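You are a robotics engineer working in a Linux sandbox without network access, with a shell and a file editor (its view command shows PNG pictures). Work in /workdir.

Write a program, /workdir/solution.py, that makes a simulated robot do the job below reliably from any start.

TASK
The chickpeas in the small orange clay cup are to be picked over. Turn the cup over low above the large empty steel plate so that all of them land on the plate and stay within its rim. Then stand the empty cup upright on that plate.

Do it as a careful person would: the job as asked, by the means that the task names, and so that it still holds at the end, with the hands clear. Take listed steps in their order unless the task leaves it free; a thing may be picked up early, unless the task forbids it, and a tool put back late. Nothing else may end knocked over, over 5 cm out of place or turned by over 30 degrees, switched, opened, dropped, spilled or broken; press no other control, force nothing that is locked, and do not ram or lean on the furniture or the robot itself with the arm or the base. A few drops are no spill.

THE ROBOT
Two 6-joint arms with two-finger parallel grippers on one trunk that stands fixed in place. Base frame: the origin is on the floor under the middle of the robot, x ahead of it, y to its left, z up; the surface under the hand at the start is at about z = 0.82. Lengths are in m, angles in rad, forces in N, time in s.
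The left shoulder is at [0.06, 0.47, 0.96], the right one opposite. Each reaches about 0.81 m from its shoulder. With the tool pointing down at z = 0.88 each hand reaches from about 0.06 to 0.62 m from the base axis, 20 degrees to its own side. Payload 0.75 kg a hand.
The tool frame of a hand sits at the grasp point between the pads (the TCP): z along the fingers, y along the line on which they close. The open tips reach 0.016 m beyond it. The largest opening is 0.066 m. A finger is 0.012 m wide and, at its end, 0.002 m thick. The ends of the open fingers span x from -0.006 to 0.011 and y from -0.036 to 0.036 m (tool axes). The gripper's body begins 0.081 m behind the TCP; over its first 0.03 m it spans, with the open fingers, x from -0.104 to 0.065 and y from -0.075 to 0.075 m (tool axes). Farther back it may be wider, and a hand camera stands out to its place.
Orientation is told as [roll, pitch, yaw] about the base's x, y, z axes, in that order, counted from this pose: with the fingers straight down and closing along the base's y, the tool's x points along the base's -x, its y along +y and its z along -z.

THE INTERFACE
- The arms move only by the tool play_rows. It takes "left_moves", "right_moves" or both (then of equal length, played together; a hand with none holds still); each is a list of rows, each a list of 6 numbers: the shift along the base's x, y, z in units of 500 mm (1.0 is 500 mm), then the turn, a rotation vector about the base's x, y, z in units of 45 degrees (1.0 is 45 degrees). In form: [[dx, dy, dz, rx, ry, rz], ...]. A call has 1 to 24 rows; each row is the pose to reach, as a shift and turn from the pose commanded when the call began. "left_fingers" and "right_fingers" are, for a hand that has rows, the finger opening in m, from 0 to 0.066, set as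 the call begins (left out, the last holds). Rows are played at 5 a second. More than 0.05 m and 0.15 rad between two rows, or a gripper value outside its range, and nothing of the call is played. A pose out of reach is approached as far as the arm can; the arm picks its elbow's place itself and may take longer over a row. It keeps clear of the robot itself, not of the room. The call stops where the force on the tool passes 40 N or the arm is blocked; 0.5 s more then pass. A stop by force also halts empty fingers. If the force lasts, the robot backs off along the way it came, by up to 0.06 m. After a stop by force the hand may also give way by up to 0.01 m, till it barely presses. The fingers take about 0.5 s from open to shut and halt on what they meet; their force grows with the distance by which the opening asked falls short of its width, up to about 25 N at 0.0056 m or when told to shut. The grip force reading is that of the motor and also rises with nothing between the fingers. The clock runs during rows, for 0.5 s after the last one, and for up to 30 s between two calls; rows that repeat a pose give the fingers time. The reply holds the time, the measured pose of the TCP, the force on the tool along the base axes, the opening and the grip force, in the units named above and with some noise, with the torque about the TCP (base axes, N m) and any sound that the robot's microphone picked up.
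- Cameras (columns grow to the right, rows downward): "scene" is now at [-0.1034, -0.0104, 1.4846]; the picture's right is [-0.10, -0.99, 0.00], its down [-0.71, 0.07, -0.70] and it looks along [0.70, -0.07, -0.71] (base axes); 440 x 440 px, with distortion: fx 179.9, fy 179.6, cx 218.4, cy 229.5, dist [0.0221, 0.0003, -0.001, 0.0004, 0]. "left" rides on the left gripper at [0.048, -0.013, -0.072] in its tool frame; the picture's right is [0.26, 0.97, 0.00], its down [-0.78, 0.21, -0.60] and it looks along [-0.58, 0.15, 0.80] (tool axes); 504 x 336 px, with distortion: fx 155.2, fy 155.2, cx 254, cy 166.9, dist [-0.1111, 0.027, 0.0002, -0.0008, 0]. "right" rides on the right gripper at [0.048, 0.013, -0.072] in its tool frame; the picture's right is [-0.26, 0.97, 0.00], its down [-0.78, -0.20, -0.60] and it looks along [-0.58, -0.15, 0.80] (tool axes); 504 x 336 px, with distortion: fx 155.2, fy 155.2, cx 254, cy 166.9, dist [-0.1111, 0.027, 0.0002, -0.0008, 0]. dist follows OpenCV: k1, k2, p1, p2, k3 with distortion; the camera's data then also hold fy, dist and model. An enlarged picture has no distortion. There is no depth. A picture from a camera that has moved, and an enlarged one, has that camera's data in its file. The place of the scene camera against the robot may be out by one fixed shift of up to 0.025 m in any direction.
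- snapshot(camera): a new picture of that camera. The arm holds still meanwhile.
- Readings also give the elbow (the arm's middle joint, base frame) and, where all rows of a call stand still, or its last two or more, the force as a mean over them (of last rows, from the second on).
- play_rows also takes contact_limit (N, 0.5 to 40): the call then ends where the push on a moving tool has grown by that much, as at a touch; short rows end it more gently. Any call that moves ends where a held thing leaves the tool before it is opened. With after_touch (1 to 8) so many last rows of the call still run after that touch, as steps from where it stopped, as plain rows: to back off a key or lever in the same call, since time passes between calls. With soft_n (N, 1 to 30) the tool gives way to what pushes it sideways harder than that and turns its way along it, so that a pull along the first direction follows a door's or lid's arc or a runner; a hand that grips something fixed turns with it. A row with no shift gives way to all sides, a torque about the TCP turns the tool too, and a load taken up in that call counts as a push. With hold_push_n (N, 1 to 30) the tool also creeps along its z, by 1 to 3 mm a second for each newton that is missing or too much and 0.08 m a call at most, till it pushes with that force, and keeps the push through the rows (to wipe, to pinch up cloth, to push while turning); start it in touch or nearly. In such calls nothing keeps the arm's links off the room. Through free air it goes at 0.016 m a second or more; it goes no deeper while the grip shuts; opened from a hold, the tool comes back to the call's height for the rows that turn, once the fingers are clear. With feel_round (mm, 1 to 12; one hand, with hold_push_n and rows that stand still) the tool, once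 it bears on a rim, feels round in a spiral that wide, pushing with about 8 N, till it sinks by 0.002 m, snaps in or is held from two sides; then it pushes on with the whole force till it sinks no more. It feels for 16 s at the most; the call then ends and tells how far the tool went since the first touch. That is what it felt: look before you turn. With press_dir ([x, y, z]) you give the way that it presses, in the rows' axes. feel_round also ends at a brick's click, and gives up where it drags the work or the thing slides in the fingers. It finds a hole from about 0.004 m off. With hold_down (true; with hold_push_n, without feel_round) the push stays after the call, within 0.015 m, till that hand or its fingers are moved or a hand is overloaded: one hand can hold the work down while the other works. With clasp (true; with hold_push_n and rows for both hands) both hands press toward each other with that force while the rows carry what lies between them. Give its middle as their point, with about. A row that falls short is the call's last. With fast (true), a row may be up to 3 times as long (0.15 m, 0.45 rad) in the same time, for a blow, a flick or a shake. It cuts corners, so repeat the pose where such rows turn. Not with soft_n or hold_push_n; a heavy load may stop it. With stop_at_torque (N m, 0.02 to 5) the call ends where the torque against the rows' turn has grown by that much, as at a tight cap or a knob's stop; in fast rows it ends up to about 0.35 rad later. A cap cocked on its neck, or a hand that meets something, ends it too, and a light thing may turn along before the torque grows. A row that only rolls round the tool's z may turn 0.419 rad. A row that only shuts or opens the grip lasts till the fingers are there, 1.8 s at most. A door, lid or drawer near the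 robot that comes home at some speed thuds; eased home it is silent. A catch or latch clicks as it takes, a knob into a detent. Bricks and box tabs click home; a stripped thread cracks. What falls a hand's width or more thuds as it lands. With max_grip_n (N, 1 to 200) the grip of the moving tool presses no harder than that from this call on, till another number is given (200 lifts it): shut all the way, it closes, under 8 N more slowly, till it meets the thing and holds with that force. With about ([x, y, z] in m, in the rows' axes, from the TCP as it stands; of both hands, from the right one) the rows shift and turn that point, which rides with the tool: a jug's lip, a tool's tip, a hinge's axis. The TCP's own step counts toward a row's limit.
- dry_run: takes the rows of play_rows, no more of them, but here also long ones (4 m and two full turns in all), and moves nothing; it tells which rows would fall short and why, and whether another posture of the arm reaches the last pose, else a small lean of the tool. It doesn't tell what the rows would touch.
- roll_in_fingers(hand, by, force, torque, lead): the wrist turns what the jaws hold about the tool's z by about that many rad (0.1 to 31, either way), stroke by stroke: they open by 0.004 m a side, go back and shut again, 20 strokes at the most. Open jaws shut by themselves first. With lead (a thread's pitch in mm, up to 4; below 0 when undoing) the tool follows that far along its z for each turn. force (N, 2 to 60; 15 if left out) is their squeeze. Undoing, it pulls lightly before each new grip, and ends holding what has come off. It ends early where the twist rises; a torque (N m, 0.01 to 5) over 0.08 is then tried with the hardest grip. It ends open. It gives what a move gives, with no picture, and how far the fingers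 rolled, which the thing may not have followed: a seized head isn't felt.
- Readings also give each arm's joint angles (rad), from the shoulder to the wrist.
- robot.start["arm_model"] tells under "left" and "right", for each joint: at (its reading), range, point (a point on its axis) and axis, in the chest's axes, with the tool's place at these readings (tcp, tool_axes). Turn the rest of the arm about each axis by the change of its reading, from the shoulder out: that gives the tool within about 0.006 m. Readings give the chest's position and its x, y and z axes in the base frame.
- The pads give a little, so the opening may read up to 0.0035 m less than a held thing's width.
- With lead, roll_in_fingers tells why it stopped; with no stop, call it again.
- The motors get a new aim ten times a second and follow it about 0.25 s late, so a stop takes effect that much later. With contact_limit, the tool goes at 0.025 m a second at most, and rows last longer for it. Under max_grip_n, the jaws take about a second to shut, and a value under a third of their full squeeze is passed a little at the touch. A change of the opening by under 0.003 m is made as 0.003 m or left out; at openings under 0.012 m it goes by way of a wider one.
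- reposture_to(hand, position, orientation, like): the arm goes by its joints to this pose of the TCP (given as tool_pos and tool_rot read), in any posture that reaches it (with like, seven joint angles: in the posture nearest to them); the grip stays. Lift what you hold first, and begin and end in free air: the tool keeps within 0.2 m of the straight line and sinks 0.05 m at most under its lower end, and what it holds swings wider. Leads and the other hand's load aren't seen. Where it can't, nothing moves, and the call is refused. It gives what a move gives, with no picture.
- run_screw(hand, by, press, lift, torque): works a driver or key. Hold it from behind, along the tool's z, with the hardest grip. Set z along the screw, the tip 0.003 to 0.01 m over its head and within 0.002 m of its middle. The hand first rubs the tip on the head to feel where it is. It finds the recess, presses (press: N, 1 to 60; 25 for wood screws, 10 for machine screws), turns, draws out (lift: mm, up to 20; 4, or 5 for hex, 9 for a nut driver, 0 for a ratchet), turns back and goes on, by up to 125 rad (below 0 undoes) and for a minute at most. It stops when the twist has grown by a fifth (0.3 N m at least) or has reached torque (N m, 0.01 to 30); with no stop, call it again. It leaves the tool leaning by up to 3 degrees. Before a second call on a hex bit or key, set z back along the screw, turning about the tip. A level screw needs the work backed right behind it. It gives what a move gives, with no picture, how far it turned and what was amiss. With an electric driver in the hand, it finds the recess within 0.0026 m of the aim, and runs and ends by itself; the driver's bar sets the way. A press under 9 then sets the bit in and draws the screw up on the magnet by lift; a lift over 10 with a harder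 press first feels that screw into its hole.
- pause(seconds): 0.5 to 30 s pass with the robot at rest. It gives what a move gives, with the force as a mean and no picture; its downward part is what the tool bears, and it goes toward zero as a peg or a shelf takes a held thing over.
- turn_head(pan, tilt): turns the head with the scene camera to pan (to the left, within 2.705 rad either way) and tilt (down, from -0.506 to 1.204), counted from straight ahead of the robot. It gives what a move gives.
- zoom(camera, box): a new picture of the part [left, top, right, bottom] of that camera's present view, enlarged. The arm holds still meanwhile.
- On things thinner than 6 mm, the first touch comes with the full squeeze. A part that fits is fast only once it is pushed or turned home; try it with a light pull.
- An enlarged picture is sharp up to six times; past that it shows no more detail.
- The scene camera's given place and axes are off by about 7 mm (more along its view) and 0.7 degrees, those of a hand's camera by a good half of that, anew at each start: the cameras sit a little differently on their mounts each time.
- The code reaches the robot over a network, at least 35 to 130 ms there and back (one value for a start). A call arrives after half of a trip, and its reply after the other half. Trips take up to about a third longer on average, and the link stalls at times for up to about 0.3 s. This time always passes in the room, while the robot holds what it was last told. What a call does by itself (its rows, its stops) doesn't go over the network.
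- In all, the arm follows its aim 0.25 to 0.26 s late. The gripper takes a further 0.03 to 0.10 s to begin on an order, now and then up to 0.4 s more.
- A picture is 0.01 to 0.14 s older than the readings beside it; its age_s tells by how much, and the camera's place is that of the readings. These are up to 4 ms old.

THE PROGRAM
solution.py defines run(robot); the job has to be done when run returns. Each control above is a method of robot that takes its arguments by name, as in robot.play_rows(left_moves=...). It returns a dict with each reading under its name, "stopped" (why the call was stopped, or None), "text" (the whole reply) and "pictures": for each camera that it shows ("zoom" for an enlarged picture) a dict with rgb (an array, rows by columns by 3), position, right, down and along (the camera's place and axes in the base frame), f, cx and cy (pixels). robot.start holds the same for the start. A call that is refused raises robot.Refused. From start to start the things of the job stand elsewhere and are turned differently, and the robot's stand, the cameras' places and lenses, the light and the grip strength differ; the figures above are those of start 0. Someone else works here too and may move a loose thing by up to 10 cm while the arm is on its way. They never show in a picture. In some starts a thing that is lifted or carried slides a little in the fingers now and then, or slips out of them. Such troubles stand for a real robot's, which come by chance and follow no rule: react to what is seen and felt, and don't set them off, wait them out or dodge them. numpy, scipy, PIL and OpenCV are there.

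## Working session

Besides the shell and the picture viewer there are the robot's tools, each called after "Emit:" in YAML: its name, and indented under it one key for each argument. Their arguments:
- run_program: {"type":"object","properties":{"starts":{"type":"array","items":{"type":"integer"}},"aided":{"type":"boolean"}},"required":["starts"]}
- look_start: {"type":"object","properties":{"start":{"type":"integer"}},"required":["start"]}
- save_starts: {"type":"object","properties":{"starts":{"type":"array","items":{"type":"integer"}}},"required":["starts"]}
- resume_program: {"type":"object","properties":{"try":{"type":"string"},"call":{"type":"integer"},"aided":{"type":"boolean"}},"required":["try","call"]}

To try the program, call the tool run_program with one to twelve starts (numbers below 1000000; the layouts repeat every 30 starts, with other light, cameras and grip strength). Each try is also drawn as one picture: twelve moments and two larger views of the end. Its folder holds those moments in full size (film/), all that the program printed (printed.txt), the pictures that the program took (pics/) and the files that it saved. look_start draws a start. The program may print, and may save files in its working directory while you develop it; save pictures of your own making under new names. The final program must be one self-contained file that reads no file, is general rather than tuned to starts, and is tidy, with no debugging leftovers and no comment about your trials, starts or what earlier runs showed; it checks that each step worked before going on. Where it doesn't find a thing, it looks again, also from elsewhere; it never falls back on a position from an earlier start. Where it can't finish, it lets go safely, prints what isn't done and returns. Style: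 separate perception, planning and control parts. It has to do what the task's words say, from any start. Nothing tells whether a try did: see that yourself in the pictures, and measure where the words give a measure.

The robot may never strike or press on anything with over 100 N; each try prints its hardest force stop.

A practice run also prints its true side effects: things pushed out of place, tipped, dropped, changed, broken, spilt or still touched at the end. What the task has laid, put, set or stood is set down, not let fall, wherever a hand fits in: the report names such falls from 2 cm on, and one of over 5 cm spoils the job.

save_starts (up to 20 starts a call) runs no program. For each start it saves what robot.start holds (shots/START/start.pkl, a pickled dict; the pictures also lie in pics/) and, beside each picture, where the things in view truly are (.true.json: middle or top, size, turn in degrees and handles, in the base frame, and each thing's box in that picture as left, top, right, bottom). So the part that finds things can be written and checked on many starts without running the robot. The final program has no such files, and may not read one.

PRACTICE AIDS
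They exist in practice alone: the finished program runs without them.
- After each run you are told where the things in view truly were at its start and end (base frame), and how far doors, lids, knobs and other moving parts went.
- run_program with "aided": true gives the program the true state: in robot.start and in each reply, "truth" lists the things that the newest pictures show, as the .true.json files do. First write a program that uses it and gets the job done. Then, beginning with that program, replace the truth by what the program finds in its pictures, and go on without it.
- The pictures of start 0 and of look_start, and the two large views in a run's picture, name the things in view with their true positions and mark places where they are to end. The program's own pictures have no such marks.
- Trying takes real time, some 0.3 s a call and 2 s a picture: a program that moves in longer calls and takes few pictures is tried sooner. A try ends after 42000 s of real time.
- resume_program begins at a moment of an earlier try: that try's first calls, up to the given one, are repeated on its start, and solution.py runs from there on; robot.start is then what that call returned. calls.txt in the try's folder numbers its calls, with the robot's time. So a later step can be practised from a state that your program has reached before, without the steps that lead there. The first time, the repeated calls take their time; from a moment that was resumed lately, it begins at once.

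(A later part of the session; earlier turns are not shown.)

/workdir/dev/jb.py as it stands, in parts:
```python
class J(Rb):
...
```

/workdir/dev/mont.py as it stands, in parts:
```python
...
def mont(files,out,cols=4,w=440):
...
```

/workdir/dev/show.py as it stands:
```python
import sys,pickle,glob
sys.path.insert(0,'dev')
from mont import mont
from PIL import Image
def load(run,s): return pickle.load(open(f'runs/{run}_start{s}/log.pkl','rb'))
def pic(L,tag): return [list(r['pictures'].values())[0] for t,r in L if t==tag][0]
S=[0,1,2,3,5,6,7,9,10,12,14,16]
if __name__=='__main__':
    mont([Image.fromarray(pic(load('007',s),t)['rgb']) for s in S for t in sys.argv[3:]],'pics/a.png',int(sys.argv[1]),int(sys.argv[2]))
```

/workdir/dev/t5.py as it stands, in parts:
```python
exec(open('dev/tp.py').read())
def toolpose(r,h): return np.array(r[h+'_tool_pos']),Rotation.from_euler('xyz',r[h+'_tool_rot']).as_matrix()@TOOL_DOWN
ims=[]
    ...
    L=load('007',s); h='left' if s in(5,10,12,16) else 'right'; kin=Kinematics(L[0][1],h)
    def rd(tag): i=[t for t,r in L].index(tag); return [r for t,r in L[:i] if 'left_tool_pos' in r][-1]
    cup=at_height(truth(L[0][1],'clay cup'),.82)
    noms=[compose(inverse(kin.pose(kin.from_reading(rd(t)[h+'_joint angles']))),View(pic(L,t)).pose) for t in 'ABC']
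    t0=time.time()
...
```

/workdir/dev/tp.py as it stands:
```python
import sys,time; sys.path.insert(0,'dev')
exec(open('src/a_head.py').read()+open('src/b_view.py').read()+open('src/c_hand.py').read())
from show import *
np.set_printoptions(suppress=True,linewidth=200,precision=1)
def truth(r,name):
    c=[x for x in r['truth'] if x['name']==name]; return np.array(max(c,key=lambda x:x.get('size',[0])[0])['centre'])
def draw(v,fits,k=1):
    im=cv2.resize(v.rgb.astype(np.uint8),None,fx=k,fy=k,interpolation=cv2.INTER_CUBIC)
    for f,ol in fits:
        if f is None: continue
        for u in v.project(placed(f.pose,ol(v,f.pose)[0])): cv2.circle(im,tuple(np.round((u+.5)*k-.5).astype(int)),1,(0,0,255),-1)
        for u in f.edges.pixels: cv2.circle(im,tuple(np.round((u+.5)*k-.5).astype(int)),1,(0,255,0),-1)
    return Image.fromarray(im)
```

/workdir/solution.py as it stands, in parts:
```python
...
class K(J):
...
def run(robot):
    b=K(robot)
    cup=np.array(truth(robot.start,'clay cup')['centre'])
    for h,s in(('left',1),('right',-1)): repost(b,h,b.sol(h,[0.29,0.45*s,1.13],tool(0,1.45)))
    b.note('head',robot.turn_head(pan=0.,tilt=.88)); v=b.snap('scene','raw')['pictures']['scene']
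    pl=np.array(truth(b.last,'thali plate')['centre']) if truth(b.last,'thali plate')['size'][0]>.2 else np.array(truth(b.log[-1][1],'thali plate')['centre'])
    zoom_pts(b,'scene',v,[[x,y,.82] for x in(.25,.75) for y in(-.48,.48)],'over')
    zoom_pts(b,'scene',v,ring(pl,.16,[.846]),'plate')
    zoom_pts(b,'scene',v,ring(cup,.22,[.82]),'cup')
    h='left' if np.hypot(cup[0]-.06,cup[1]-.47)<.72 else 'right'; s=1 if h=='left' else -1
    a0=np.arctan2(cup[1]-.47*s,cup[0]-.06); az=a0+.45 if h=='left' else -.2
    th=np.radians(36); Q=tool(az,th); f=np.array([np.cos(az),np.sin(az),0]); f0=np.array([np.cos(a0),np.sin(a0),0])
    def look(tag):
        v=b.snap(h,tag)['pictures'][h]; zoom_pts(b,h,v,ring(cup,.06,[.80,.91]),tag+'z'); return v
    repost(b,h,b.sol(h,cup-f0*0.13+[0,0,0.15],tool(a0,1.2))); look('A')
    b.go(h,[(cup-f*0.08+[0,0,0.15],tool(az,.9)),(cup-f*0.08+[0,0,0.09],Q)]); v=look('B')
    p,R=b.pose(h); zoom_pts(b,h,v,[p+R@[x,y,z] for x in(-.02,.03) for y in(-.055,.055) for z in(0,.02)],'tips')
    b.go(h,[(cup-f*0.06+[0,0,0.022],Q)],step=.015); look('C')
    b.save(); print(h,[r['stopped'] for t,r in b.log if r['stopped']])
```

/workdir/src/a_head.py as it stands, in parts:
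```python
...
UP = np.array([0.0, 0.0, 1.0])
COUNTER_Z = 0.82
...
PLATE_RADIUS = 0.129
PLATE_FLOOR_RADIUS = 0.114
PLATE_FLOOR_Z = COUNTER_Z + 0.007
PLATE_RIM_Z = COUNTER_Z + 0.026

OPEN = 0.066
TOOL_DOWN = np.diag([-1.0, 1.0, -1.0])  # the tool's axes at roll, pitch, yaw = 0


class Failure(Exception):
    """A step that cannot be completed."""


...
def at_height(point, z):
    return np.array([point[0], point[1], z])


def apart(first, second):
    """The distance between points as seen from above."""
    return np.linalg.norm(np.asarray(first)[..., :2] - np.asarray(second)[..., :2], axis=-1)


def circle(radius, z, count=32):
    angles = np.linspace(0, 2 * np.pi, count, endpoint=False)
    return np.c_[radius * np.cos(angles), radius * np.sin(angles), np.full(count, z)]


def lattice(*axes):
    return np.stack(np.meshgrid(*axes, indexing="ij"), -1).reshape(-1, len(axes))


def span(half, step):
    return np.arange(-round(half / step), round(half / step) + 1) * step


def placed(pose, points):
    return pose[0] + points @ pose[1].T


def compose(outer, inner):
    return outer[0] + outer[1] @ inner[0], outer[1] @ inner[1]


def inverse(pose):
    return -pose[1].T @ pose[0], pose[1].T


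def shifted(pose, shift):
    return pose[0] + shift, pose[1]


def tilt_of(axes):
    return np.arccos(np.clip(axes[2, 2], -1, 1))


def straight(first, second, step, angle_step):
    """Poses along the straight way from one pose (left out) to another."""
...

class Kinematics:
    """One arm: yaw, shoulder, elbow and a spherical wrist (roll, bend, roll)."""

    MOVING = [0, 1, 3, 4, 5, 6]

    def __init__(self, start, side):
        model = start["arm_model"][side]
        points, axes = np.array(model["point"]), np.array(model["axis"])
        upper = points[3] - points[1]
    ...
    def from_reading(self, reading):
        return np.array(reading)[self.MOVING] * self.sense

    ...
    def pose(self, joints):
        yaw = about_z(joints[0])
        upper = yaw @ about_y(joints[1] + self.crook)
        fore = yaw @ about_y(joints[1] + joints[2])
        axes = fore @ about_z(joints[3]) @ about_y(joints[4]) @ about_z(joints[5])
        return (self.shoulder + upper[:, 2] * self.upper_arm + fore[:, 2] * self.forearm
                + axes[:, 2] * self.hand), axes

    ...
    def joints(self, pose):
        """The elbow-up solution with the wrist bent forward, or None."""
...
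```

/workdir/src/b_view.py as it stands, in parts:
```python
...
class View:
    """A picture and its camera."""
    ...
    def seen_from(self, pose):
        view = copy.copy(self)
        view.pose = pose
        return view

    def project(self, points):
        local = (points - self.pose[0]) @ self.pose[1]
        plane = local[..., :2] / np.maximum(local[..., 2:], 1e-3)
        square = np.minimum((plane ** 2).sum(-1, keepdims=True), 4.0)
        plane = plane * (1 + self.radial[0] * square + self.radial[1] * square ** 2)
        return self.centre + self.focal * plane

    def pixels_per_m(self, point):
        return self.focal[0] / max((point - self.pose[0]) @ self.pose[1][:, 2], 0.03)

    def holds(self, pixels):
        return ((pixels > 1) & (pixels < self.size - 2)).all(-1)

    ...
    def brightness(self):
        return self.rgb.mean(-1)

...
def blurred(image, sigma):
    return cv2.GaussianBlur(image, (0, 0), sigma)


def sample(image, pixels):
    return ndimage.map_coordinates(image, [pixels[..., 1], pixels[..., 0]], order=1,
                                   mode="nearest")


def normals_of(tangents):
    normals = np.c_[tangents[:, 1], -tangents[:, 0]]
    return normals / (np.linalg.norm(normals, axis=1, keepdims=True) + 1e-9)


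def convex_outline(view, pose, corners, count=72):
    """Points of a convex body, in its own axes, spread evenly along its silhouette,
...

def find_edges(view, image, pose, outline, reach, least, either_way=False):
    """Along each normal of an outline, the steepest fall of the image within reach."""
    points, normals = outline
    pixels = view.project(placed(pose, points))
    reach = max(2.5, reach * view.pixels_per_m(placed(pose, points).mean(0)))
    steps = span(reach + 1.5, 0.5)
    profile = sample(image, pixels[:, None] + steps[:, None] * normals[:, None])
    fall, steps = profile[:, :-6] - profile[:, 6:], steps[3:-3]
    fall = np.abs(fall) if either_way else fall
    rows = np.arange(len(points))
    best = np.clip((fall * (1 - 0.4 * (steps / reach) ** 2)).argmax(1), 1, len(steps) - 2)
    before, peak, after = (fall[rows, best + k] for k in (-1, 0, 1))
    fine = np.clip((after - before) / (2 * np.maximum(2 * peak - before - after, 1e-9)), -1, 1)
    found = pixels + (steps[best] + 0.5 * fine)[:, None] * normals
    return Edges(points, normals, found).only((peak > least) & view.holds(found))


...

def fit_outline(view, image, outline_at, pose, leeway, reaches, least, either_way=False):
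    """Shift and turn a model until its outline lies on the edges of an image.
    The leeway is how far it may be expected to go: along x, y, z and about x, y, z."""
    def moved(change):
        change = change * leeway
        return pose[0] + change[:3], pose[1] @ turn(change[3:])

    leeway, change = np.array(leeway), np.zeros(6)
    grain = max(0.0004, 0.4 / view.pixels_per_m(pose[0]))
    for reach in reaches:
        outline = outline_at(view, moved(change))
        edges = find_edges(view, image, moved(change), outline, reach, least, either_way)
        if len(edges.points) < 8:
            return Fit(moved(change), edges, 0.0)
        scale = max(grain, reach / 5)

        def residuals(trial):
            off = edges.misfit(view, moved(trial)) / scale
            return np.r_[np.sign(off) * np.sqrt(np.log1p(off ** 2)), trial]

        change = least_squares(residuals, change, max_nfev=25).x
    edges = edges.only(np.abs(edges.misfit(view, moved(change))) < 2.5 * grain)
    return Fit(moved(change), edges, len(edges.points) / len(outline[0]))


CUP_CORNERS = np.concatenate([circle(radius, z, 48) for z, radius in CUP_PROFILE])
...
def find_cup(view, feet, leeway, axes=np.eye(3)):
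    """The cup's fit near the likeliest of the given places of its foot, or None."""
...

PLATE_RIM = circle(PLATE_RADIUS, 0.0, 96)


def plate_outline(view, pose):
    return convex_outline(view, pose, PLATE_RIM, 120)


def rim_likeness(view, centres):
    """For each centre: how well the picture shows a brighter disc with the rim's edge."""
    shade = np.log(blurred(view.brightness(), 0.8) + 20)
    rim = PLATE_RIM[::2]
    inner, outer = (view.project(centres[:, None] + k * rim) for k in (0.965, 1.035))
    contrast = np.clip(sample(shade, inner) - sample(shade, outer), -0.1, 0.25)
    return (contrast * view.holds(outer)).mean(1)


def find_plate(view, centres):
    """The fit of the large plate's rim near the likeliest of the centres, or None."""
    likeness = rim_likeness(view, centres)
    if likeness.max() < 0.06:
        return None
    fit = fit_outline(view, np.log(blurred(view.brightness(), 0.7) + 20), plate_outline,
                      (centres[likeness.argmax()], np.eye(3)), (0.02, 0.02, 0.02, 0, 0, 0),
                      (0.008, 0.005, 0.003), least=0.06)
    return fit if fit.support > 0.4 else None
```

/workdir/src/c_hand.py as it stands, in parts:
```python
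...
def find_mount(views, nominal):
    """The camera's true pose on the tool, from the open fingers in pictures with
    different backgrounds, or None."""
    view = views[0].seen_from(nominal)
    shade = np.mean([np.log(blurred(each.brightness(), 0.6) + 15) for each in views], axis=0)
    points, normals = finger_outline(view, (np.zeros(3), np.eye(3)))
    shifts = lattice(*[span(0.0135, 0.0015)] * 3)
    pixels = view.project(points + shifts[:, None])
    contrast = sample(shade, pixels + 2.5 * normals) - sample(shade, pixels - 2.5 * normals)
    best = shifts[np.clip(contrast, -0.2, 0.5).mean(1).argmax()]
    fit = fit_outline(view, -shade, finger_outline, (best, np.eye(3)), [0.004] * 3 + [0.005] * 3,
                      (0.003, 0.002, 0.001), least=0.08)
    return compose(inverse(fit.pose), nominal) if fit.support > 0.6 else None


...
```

View /workdir/pics/a.png

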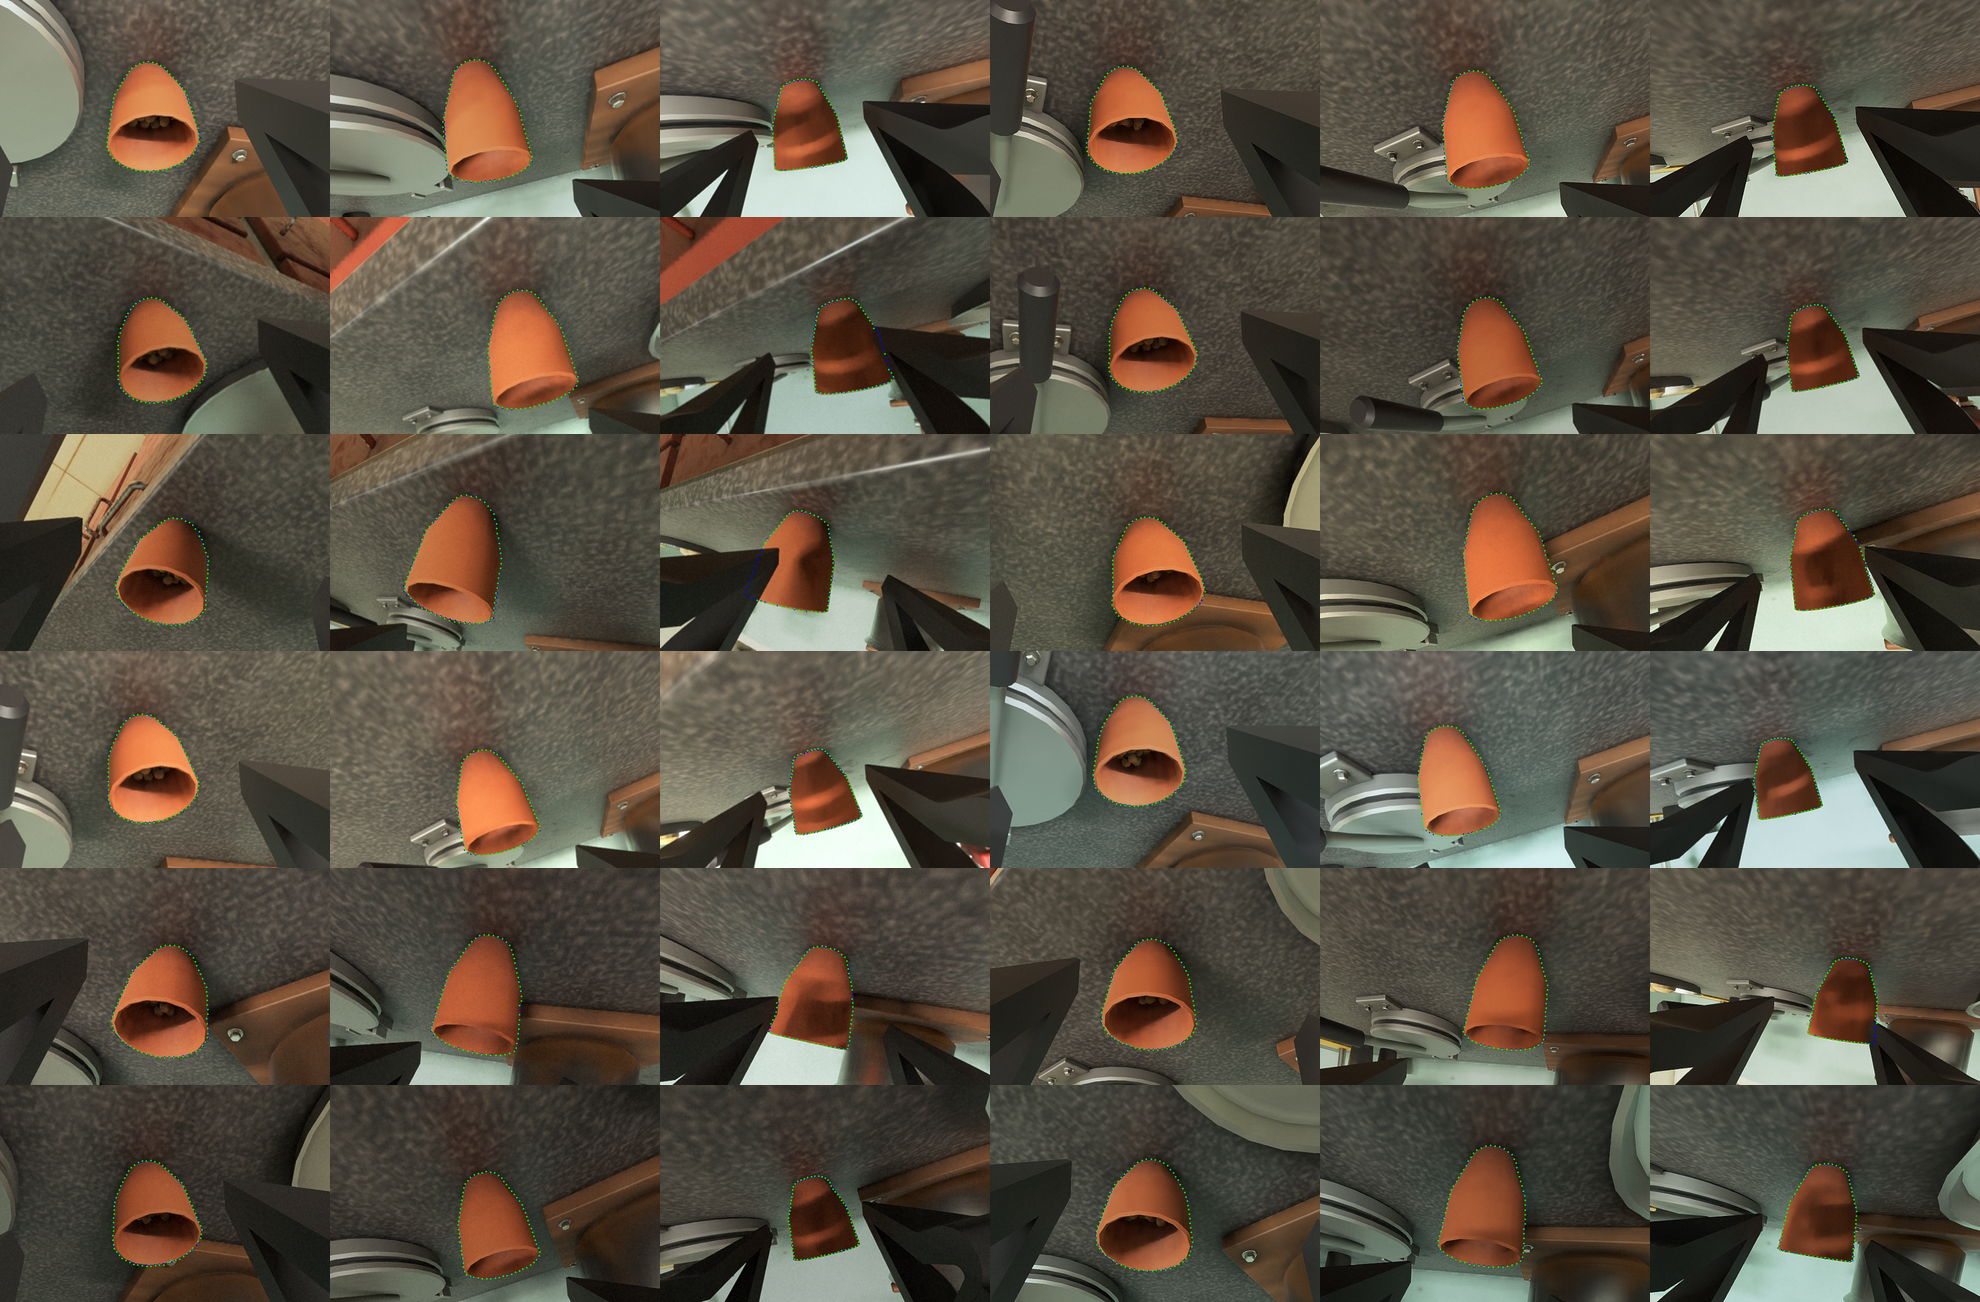

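```bash
cd /workdir && cat > dev/t6.py <<'E'
exec(open('dev/tp.py').read())
np.set_printoptions(precision=2)
def toolpose(r,h): return np.array(r[h+'_tool_pos']),Rotation.from_euler('xyz',r[h+'_tool_rot']).as_matrix()@TOOL_DOWN
D=[]
for s in S:
    L=load('007',s); h='left' if s in(5,10,12,16) else 'right'; kin=Kinematics(L[0][1],h)
    def rd(tag): i=[t for t,r in L].index(tag); return [r for t,r in L[:i] if 'left_tool_pos' in r][-1]
    cup=at_height(truth(L[0][1],'clay cup'),.82)
    noms=[compose(inverse(toolpose(rd(t),h)),View(pic(L,t)).pose) for t in 'ABC']
    print(s,np.ptp([n[0] for n in noms],axis=0)*1000,[np.round((kin.pose(kin.from_reading(rd(t)[h+'_joint angles']))[0]-toolpose(rd(t),h)[0])*1000,1) for t in 'ABC'],[(View(pic(L,t)).pose[0]-View(pic(L,t+'z')).pose[0]).max()*1000 for t in 'ABC'])
    mount=find_mount([View(L[0][1]['pictures'][h]),View(pic(L,'A')),View(pic(L,'B'))],noms[1])
    ob=[]
    for t in 'ABC':
        v=View(pic(L,t+'z')); T=compose(v.pose,inverse(noms[1])); q=kin.joints(T)
        v=v.seen_from(compose(T,mount))
        f=find_cup(v,cup+lattice(span(.05,.005),span(.05,.005),span(.02,.01)),(.02,.02,.02,.04,.04,0))
        ob.append((v,q,f))
    D.append((kin,mount,cup,ob))
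pickle.dump([(m,) for k,m,c,o in D],open('/tmp/m.pkl','wb'))
def dist(v,pose,prof,px):
    C=np.concatenate([circle(r,z,64) for z,r in prof]); P=v.project(placed(pose,C)); H=P[cv2.convexHull(P.astype(np.float32),returnPoints=False)[:,0]]
    n=normals_of(np.roll(H,-1,0)-H); return ((px[:,None]-H)*n).sum(-1).max(1)/v.pixels_per_m(pose[0]+UP*.04)
doubt=np.radians([1, 1.0, 1.0, 2.5, 2.5, 2.5])
def one(x,prof,d):
    kin,mount,cup,ob=d
    return np.r_[np.concatenate([dist(v.seen_from(compose(kin.pose(q+x[:6]*doubt),mount)),(cup,np.eye(3)),prof,f.edges.pixels) for v,q,f in ob])/.001,x]
X=[np.zeros(6) for d in D]
def pr(p): return ((0,p[0]),(p[1],p[2]),(p[3],p[4]))
p=np.array([.018,.030,.0297,.070,.0338])
for it in range(6):
    rows=[];rs=[]
    for i,d in enumerate(D):
        sol=least_squares(one,X[i],args=(pr(p),d)); X[i]=sol.x; J=sol.jac; r=sol.fun
        Jp=np.array([(one(X[i],pr(p+1e-5*np.eye(5)[k]),d)-r)/1e-5 for k in range(5)]).T
        Pj=np.eye(len(r))-J@np.linalg.pinv(J); rows.append(Pj@Jp); rs.append(r)
    r=np.concatenate(rs); print(p*1000,r.std()); p=p-np.linalg.lstsq(np.concatenate(rows),r,rcond=None)[0]
print(np.degrees(np.array(X)*doubt)); print(np.degrees(np.array(X)*doubt).std(0),np.degrees(np.array(X)*doubt).mean(0))
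E
python dev/t6.py
```

```text
0 [0.81 0.38 1.28] [array([ 0.3,  0.5, -0.2]), array([0.3, 0. , 0.5]), array([-0. ,  0.4, -0.5])] [np.float64(0.19999999999997797), np.float64(0.09999999999998899), np.float64(0.09999999999998899)]
1 [0.14 0.58 0.4 ] [array([ 0.2, -0.4,  0.3]), array([-0.3, -0.3, -0.2]), array([-0. , -0.1, -0.1])] [np.float64(0.19999999999997797), np.float64(0.09999999999998899), np.float64(0.0)]
2 [0.63 0.29 0.45] [array([-0.1, -0.1,  0.1]), array([0.2, 0.2, 0.2]), array([ 0. , -0.1, -0. ])] [np.float64(0.09999999999998899), np.float64(0.0), np.float64(0.09999999999998899)]
3 [0.23 0.66 0.37] [array([-0.5,  0.2, -0.7]), array([-0.3,  0.1, -0.5]), array([-0.5, -0.2, -0.3])] [np.float64(0.09999999999998899), np.float64(0.09999999999998899), np.float64(0.09999999999998899)]
5 [0.33 0.18 0.27] [array([0.4, 0.4, 0.4]), array([-0.5, -0.4,  0.6]), array([-0.6,  0.1, -0.5])] [np.float64(0.20000000000000573), np.float64(0.0), np.float64(0.0999999999999994)]
6 [0.98 0.28 1.06] [array([ 0.1, -0.1,  0.4]), array([ 0.5, -0.4, -0. ]), array([ 0.4, -0.2,  0.6])] [np.float64(0.0), np.float64(0.0), np.float64(0.0)]
7 [0.7  0.6  0.82] [array([0.2, 0.4, 0.3]), array([-0.1,  0.4,  0.4]), array([-0. ,  0.3,  0. ])] [np.float64(0.10000000000001674), np.float64(0.0), np.float64(0.09999999999998899)]
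9 [0.21 0.49 0.83] [array([-0.1,  0. , -0. ]), array([-0.5,  0.7,  0.1]), array([-0.4,  0.6,  0.1])] [np.float64(0.09999999999998899), np.float64(0.0), np.float64(0.0)]
10 [0.36 0.45 0.79] [array([-0.3, -0.2,  0.3]), array([ 0. ,  0.3, -0.2]), array([-0.4, -0.3, -0.4])] [np.float64(0.2999999999999947), np.float64(0.0), np.float64(0.0)]
12 [0.14 0.58 0.46] [array([-0.1,  0.4,  0.2]), array([ 0.3,  0.3, -0.8]), array([-0. ,  0.2, -0.2])] [np.float64(0.09999999999998899), np.float64(0.09999999999998899), np.float64(0.0)]
14 [1.87 0.3  0.39] [array([0.2, 0.1, 0.7]), array([-0.1,  0.2,  0.2]), array([ 0.1, -0. ,  0.3])] [np.float64(0.09999999999998899), np.float64(0.0), np.float64(0.300000000000078)]
16 [0.55 0.13 0.23] [array([-0.3,  0. , -0. ]), array([0.1, 0.1, 0.1]), array([-0.2, -0.6,  0.9])] [np.float64(0.6000000000000033), np.float64(0.09999999999998899), np.float64(0.0)]
[18.  30.  29.7 70.  33.8] 0.44872926904662164
[17.79 30.35 29.86 71.2  33.75] 0.40747338630887936
[17.78 30.42 29.89 71.23 33.75] 0.40742707962541974
[17.78 30.41 29.89 71.23 33.74] 0.40742682141535375
[17.78 30.41 29.89 71.23 33.74] 0.4074268136897469
[17.78 30.41 29.89 71.23 33.74] 0.4074268140767792
[[ 0.66 -0.26  0.47 -1.88 -1.06 -2.92]
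 [ 0.17 -0.3   0.26  0.24 -0.92 -3.6 ]
 [-1.38 -0.14  0.02  2.81  0.71 -1.52]
 [ 0.03 -0.37  0.59  0.1  -0.87  0.11]
 [ 1.53  0.   -0.05 -3.3   1.47 -1.64]
 [-0.5   1.25 -2.04  0.76  2.87  0.26]
 [ 0.43 -1.93  2.44 -0.18 -3.88  1.14]
 [ 1.82 -0.97  1.56 -3.77 -3.74 -0.83]
 [ 0.27  0.8  -1.24  0.42  1.98 -0.95]
 [-2.18  1.08 -0.98  6.72  0.19 -0.65]
 [ 0.3  -0.13  0.36 -0.56 -0.55  1.49]
 [-0.88  1.55 -1.99  3.79  2.07 -0.71]]
[1.09 0.95 1.28 2.81 2.06 1.43] [ 0.02  0.05 -0.05  0.43 -0.14 -0.82]
```

```bash
cd /workdir && sed -i 's|^CUP_PROFILE = .*|CUP_PROFILE = ((0.0, 0.0178), (0.0304, 0.0299), (0.071, 0.0337))  # (height, radius)|' src/a_head.py && cat > dev/t7.py <<'E'
exec(open('dev/tp.py').read())
ims=[]
for s in S:
    L=load('007',s); v=View(pic(L,'cup')); cup=at_height(truth(L[0][1],'clay cup'),.82)
    k=v.pixels_per_m(cup)/1000
    g=np.log(v.brightness()+15)
    d=np.abs(blurred(g,1.0*k)-blurred(g,3*k))
    e=ndimage.median_filter(d,int(11*k)|1); e=blurred(e,2*k)
    ring=sample(e,v.project(cup+np.concatenate([circle(r,0) for r in(.07,.09,.11)])))
    ref=np.percentile(ring,60); print(s,round(k,2),np.percentile(ring,[10,30,60,90])*1000)
    ims+=[Image.fromarray(v.rgb.astype(np.uint8)),Image.fromarray(np.clip(e/ref*128,0,255).astype(np.uint8)).convert('RGB')]
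mont(ims,'pics/a.png',6,330)
E
python dev/t7.py
```

```text
0 0.98 [11.1 28.4 37.2 73.9]
1 0.99 [29.4 34.4 40.8 85.7]
2 0.98 [29.2 33.3 37.8 66.3]
3 0.99 [28.5 32.8 41.  88.8]
5 0.98 [ 9.7 29.7 44.6 91.9]
6 0.99 [21.4 27.6 34.  87. ]
7 0.98 [23.7 28.8 35.5 70.9]
9 0.98 [ 20.8  28.2  37.2 105. ]
10 0.99 [21.4 26.9 33.3 51.2]
12 0.98 [25.2 29.4 33.  42.8]
14 0.98 [24.1 30.6 37.8 52. ]
16 0.98 [ 9.2 26.4 33.5 77.6]
```

View /workdir/pics/a.png

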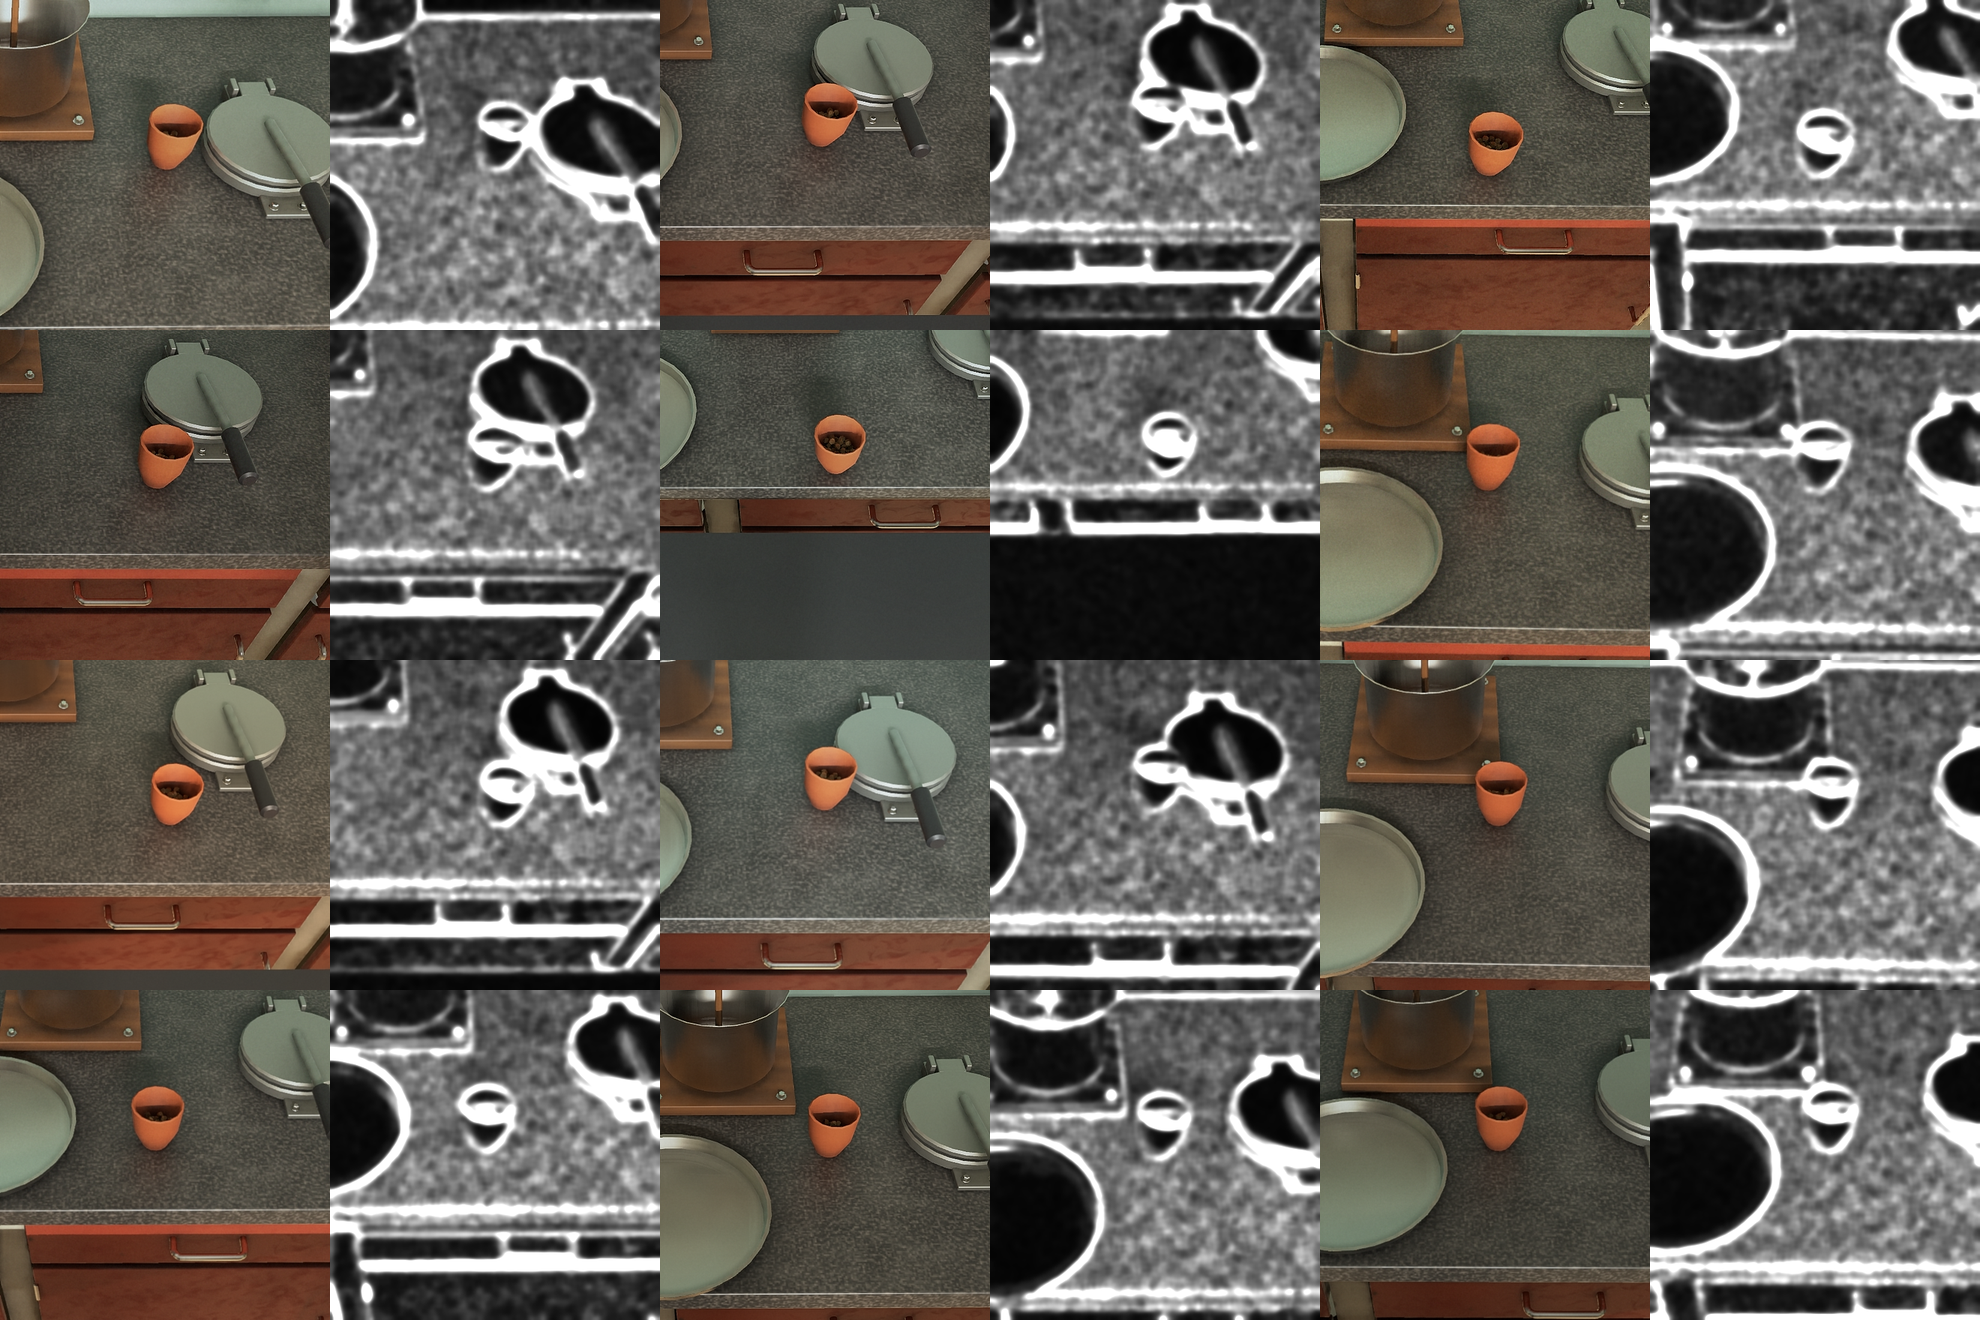

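```bash
cd /workdir
python - <<'E'
s=open('/workdir/src/a_head.py').read()
s=s.replace('''class Failure(Exception):
    """A step that cannot be completed."""
''','''class Setback(Exception):
    """A step did not work out; the job goes on from a fresh look."""
''')
s=s.replace('''OPEN = 0.066
TOOL_DOWN''','''PEA_SIZE = 0.009

OPEN = 0.066
TOOL_DOWN''').replace("PLATE_RIM_Z = COUNTER_Z + 0.026\n\nPEA","PLATE_RIM_Z = COUNTER_Z + 0.026\nPEA")
s=s.replace('''class Kinematics:''','''def through(poses, step, angle_step):
    """Poses along straight ways from the first pose (left out) through the others."""
    return [pose for first, second in zip(poses, poses[1:])
            for pose in straight(first, second, step, angle_step)]


class Kinematics:''')
open('/workdir/src/a_head.py','w').write(s)

s=open('/workdir/src/b_view.py').read()
a=s.index('PLATE_RIM = circle')
s=s[:a]+'''PLATE_RIM = circle(PLATE_RADIUS, 0.0, 96)
PLATE_CORNERS = np.r_[PLATE_RIM, circle(PLATE_FLOOR_RADIUS, COUNTER_Z - PLATE_RIM_Z, 96)]


def plate_outline(view, pose):
    return convex_outline(view, pose, PLATE_CORNERS, 120)


def rim_likeness(view, centres):
    """For each centre: how well the picture shows a brighter disc with the rim's edge."""
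    shade = np.log(blurred(view.brightness(), 0.8) + 20)
    rim = PLATE_RIM[::2]
    inner, outer = (view.project(centres[:, None] + k * rim) for k in (0.965, 1.035))
    contrast = np.clip(sample(shade, inner) - sample(shade, outer), -0.1, 0.25)
    return (contrast * view.holds(outer)).mean(1)


def find_plate(view, centres, leeway):
    """The fit of the large plate's rim near the likeliest of the centres, or None."""
    likeness = rim_likeness(view, centres)
    if likeness.max() < 0.06:
        return None
    fit = fit_outline(view, np.log(blurred(view.brightness(), 0.7) + 20), plate_outline,
                      (centres[likeness.argmax()], np.eye(3)), leeway,
                      (0.008, 0.005, 0.003), least=0.06, grain=0.0006)
    return fit if fit.support > 0.35 else None


def find_peas(view, plate):
    """Points on the plate that are covered by something warmer in colour than the steel."""
    points = lattice(span(PLATE_RADIUS, 0.002), span(PLATE_RADIUS, 0.002), [0.0])
    points = points[apart(points, np.zeros(2)) < PLATE_FLOOR_RADIUS]
    points = points + at_height(plate, PLATE_FLOOR_Z + PEA_SIZE / 2)
    rgb = blurred(view.rgb, 0.001 * view.pixels_per_m(plate))
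    warmth = sample((rgb[..., 0] - rgb[..., 2]) / (rgb.sum(-1) + 60), view.project(points))
    return points[warmth > np.median(warmth) + 0.06]


class Clutter:
    """Where a picture shows something other than the bare, speckled counter."""

    def __init__(self, view, middle, known):
        self.view, self.scale = view, view.pixels_per_m(middle)
        shade = np.log(view.brightness() + 15)
        mm = self.scale / 1000
        grain = np.abs(blurred(shade, mm) - blurred(shade, 3 * mm))
        grain = blurred(ndimage.median_filter(grain, int(11 * mm) | 1), 2 * mm)
        usual = np.median(grain[(grain > 0.016) & (grain < 0.06)])
        bare = ((grain > 0.55 * usual) & (grain < 2 * usual)).astype(np.uint8)
        bare = cv2.morphologyEx(bare, cv2.MORPH_OPEN, disc(7 * mm))
        bare = cv2.morphologyEx(bare, cv2.MORPH_CLOSE, disc(3 * mm))
        labels, _ = ndimage.label(bare)
        bare = bare.astype(bool) & (np.bincount(labels.ravel())[labels] > (60 * mm) ** 2)
        self.bare = bare
        before_counter = ~np.logical_or.accumulate(bare[::-1], axis=0)[::-1] & bare.any(0)
        explained = np.zeros(bare.shape, np.uint8)
        for corners in known:
            hull = cv2.convexHull(view.project(corners).astype(np.int32))
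            cv2.fillConvexPoly(explained, hull, 1)
        free = bare | before_counter | cv2.dilate(explained, disc(11 * mm)).astype(bool)
        self.room = (ndimage.distance_transform_edt(free)
                     - ndimage.distance_transform_edt(~free)) / self.scale

    def clearance(self, points):
        """How far each point appears from the nearest unknown thing."""
        return sample(self.room, self.view.project(points))

    def is_bare(self, points):
        pixels = self.view.project(points)
        return (self.view.holds(pixels) & sample(self.bare, pixels)).all()


def disc(radius):
    size = 2 * int(round(radius)) + 1
    return cv2.getStructuringElement(cv2.MORPH_ELLIPSE, (size, size))


'''
s=s.replace("def fit_outline(view, image, outline_at, pose, leeway, reaches, least, either_way=False):","def fit_outline(view, image, outline_at, pose, leeway, reaches, least, grain=0.0004):")
s=s.replace("grain = max(0.0004, 0.4 /","grain = max(grain, 0.5 /").replace("reach, least, either_way)","reach, least)").replace("reach, least, either_way=False):","reach, least):").replace("    fall = np.abs(fall) if either_way else fall\n","")
open('/workdir/src/b_view.py','w').write(s)
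E
cat > dev/t7.py <<'E'
exec(open('dev/tp.py').read())
ims=[]
for s in S:
    L=load('007',s); v=View(pic(L,'cup')); cup=at_height(truth(L[0][1],'clay cup'),.82); pl=at_height(truth([r for t,r in L if t=='raw'][0],'thali plate'),PLATE_RIM_Z)
    vp=View(pic(L,'plate')); fp=find_plate(vp,pl+lattice(span(.03,.005),span(.03,.005),[0]),(.02,.02,.02,0,0,0))
    sh=UP*(PLATE_RIM_Z-fp.pose[0][2]); v=v.seen_from(shifted(v.pose,sh))
    f=find_cup(v,cup+lattice(span(.05,.005),span(.05,.005),[0]),(.02,.02,.02,.05,.05,0))
    t0=time.time(); c=Clutter(v,cup,[placed(f.pose,CUP_CORNERS),PLATE_CORNERS+fp.pose[0]+sh])
    print(s,round(fp.support,2),(fp.pose[0]-pl)*1000,round(f.support,2),(f.pose[0]-cup)*1000,round(np.degrees(tilt_of(f.pose[1])),1),round(time.time()-t0,2))
    im=v.rgb.copy(); im[c.room<0,2]+=100; im[c.bare,1]+=25
    ims+=[Image.fromarray(np.clip(im,0,255).astype(np.uint8)),draw(vp,[(fp,plate_outline)])]
mont(ims,'pics/a.png',6,330)
E
python dev/t7.py
```

```text
0 0.84 [-10.3  -6.  -12.7] 1.0 [-17.9  -1.7  14. ] 1.8 0.47
1 0.98 [24.1 -0.8 -5.9] 0.96 [19.3  0.4  7.2] 2.3 0.45
2 0.85 [-20.2  -5.8 -13.7] 1.0 [-30.9  -3.4  14. ] 1.2 0.41
3 0.86 [ 8.5  6.6 -9.2] 0.94 [0.6 9.1 9.3] 0.9 0.5
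5 0.88 [ 29.7 -18.4 -23.1] 1.0 [ 21.7 -18.1  13.7] 0.9 0.43
6 0.84 [ 2.9 -3.6 -0.8] 1.0 [-9.4 -2.7 10.7] 2.9 0.43
7 0.46 [-21.2 -22.2   1.9] 1.0 [ -3.4 -10.2 -13.1] 1.1 0.4
9 0.86 [ 22.7  -3.9 -11.7] 1.0 [14.4 -2.9 11.2] 2.0 0.43
10 0.81 [  8.  -16.9 -18.3] 1.0 [ -4.5 -17.8  10.4] 1.0 0.46
12 0.83 [  2.8  11.9 -10.2] 1.0 [-6.8 11.8 13.4] 0.8 0.4
14 0.87 [  2.4  -7.9 -23.5] 1.0 [-3.  -6.9 10.5] 1.3 0.42
16 0.91 [  4.9 -16.4 -12.1] 1.0 [ -8.8 -16.6  16.1] 1.0 0.45
```

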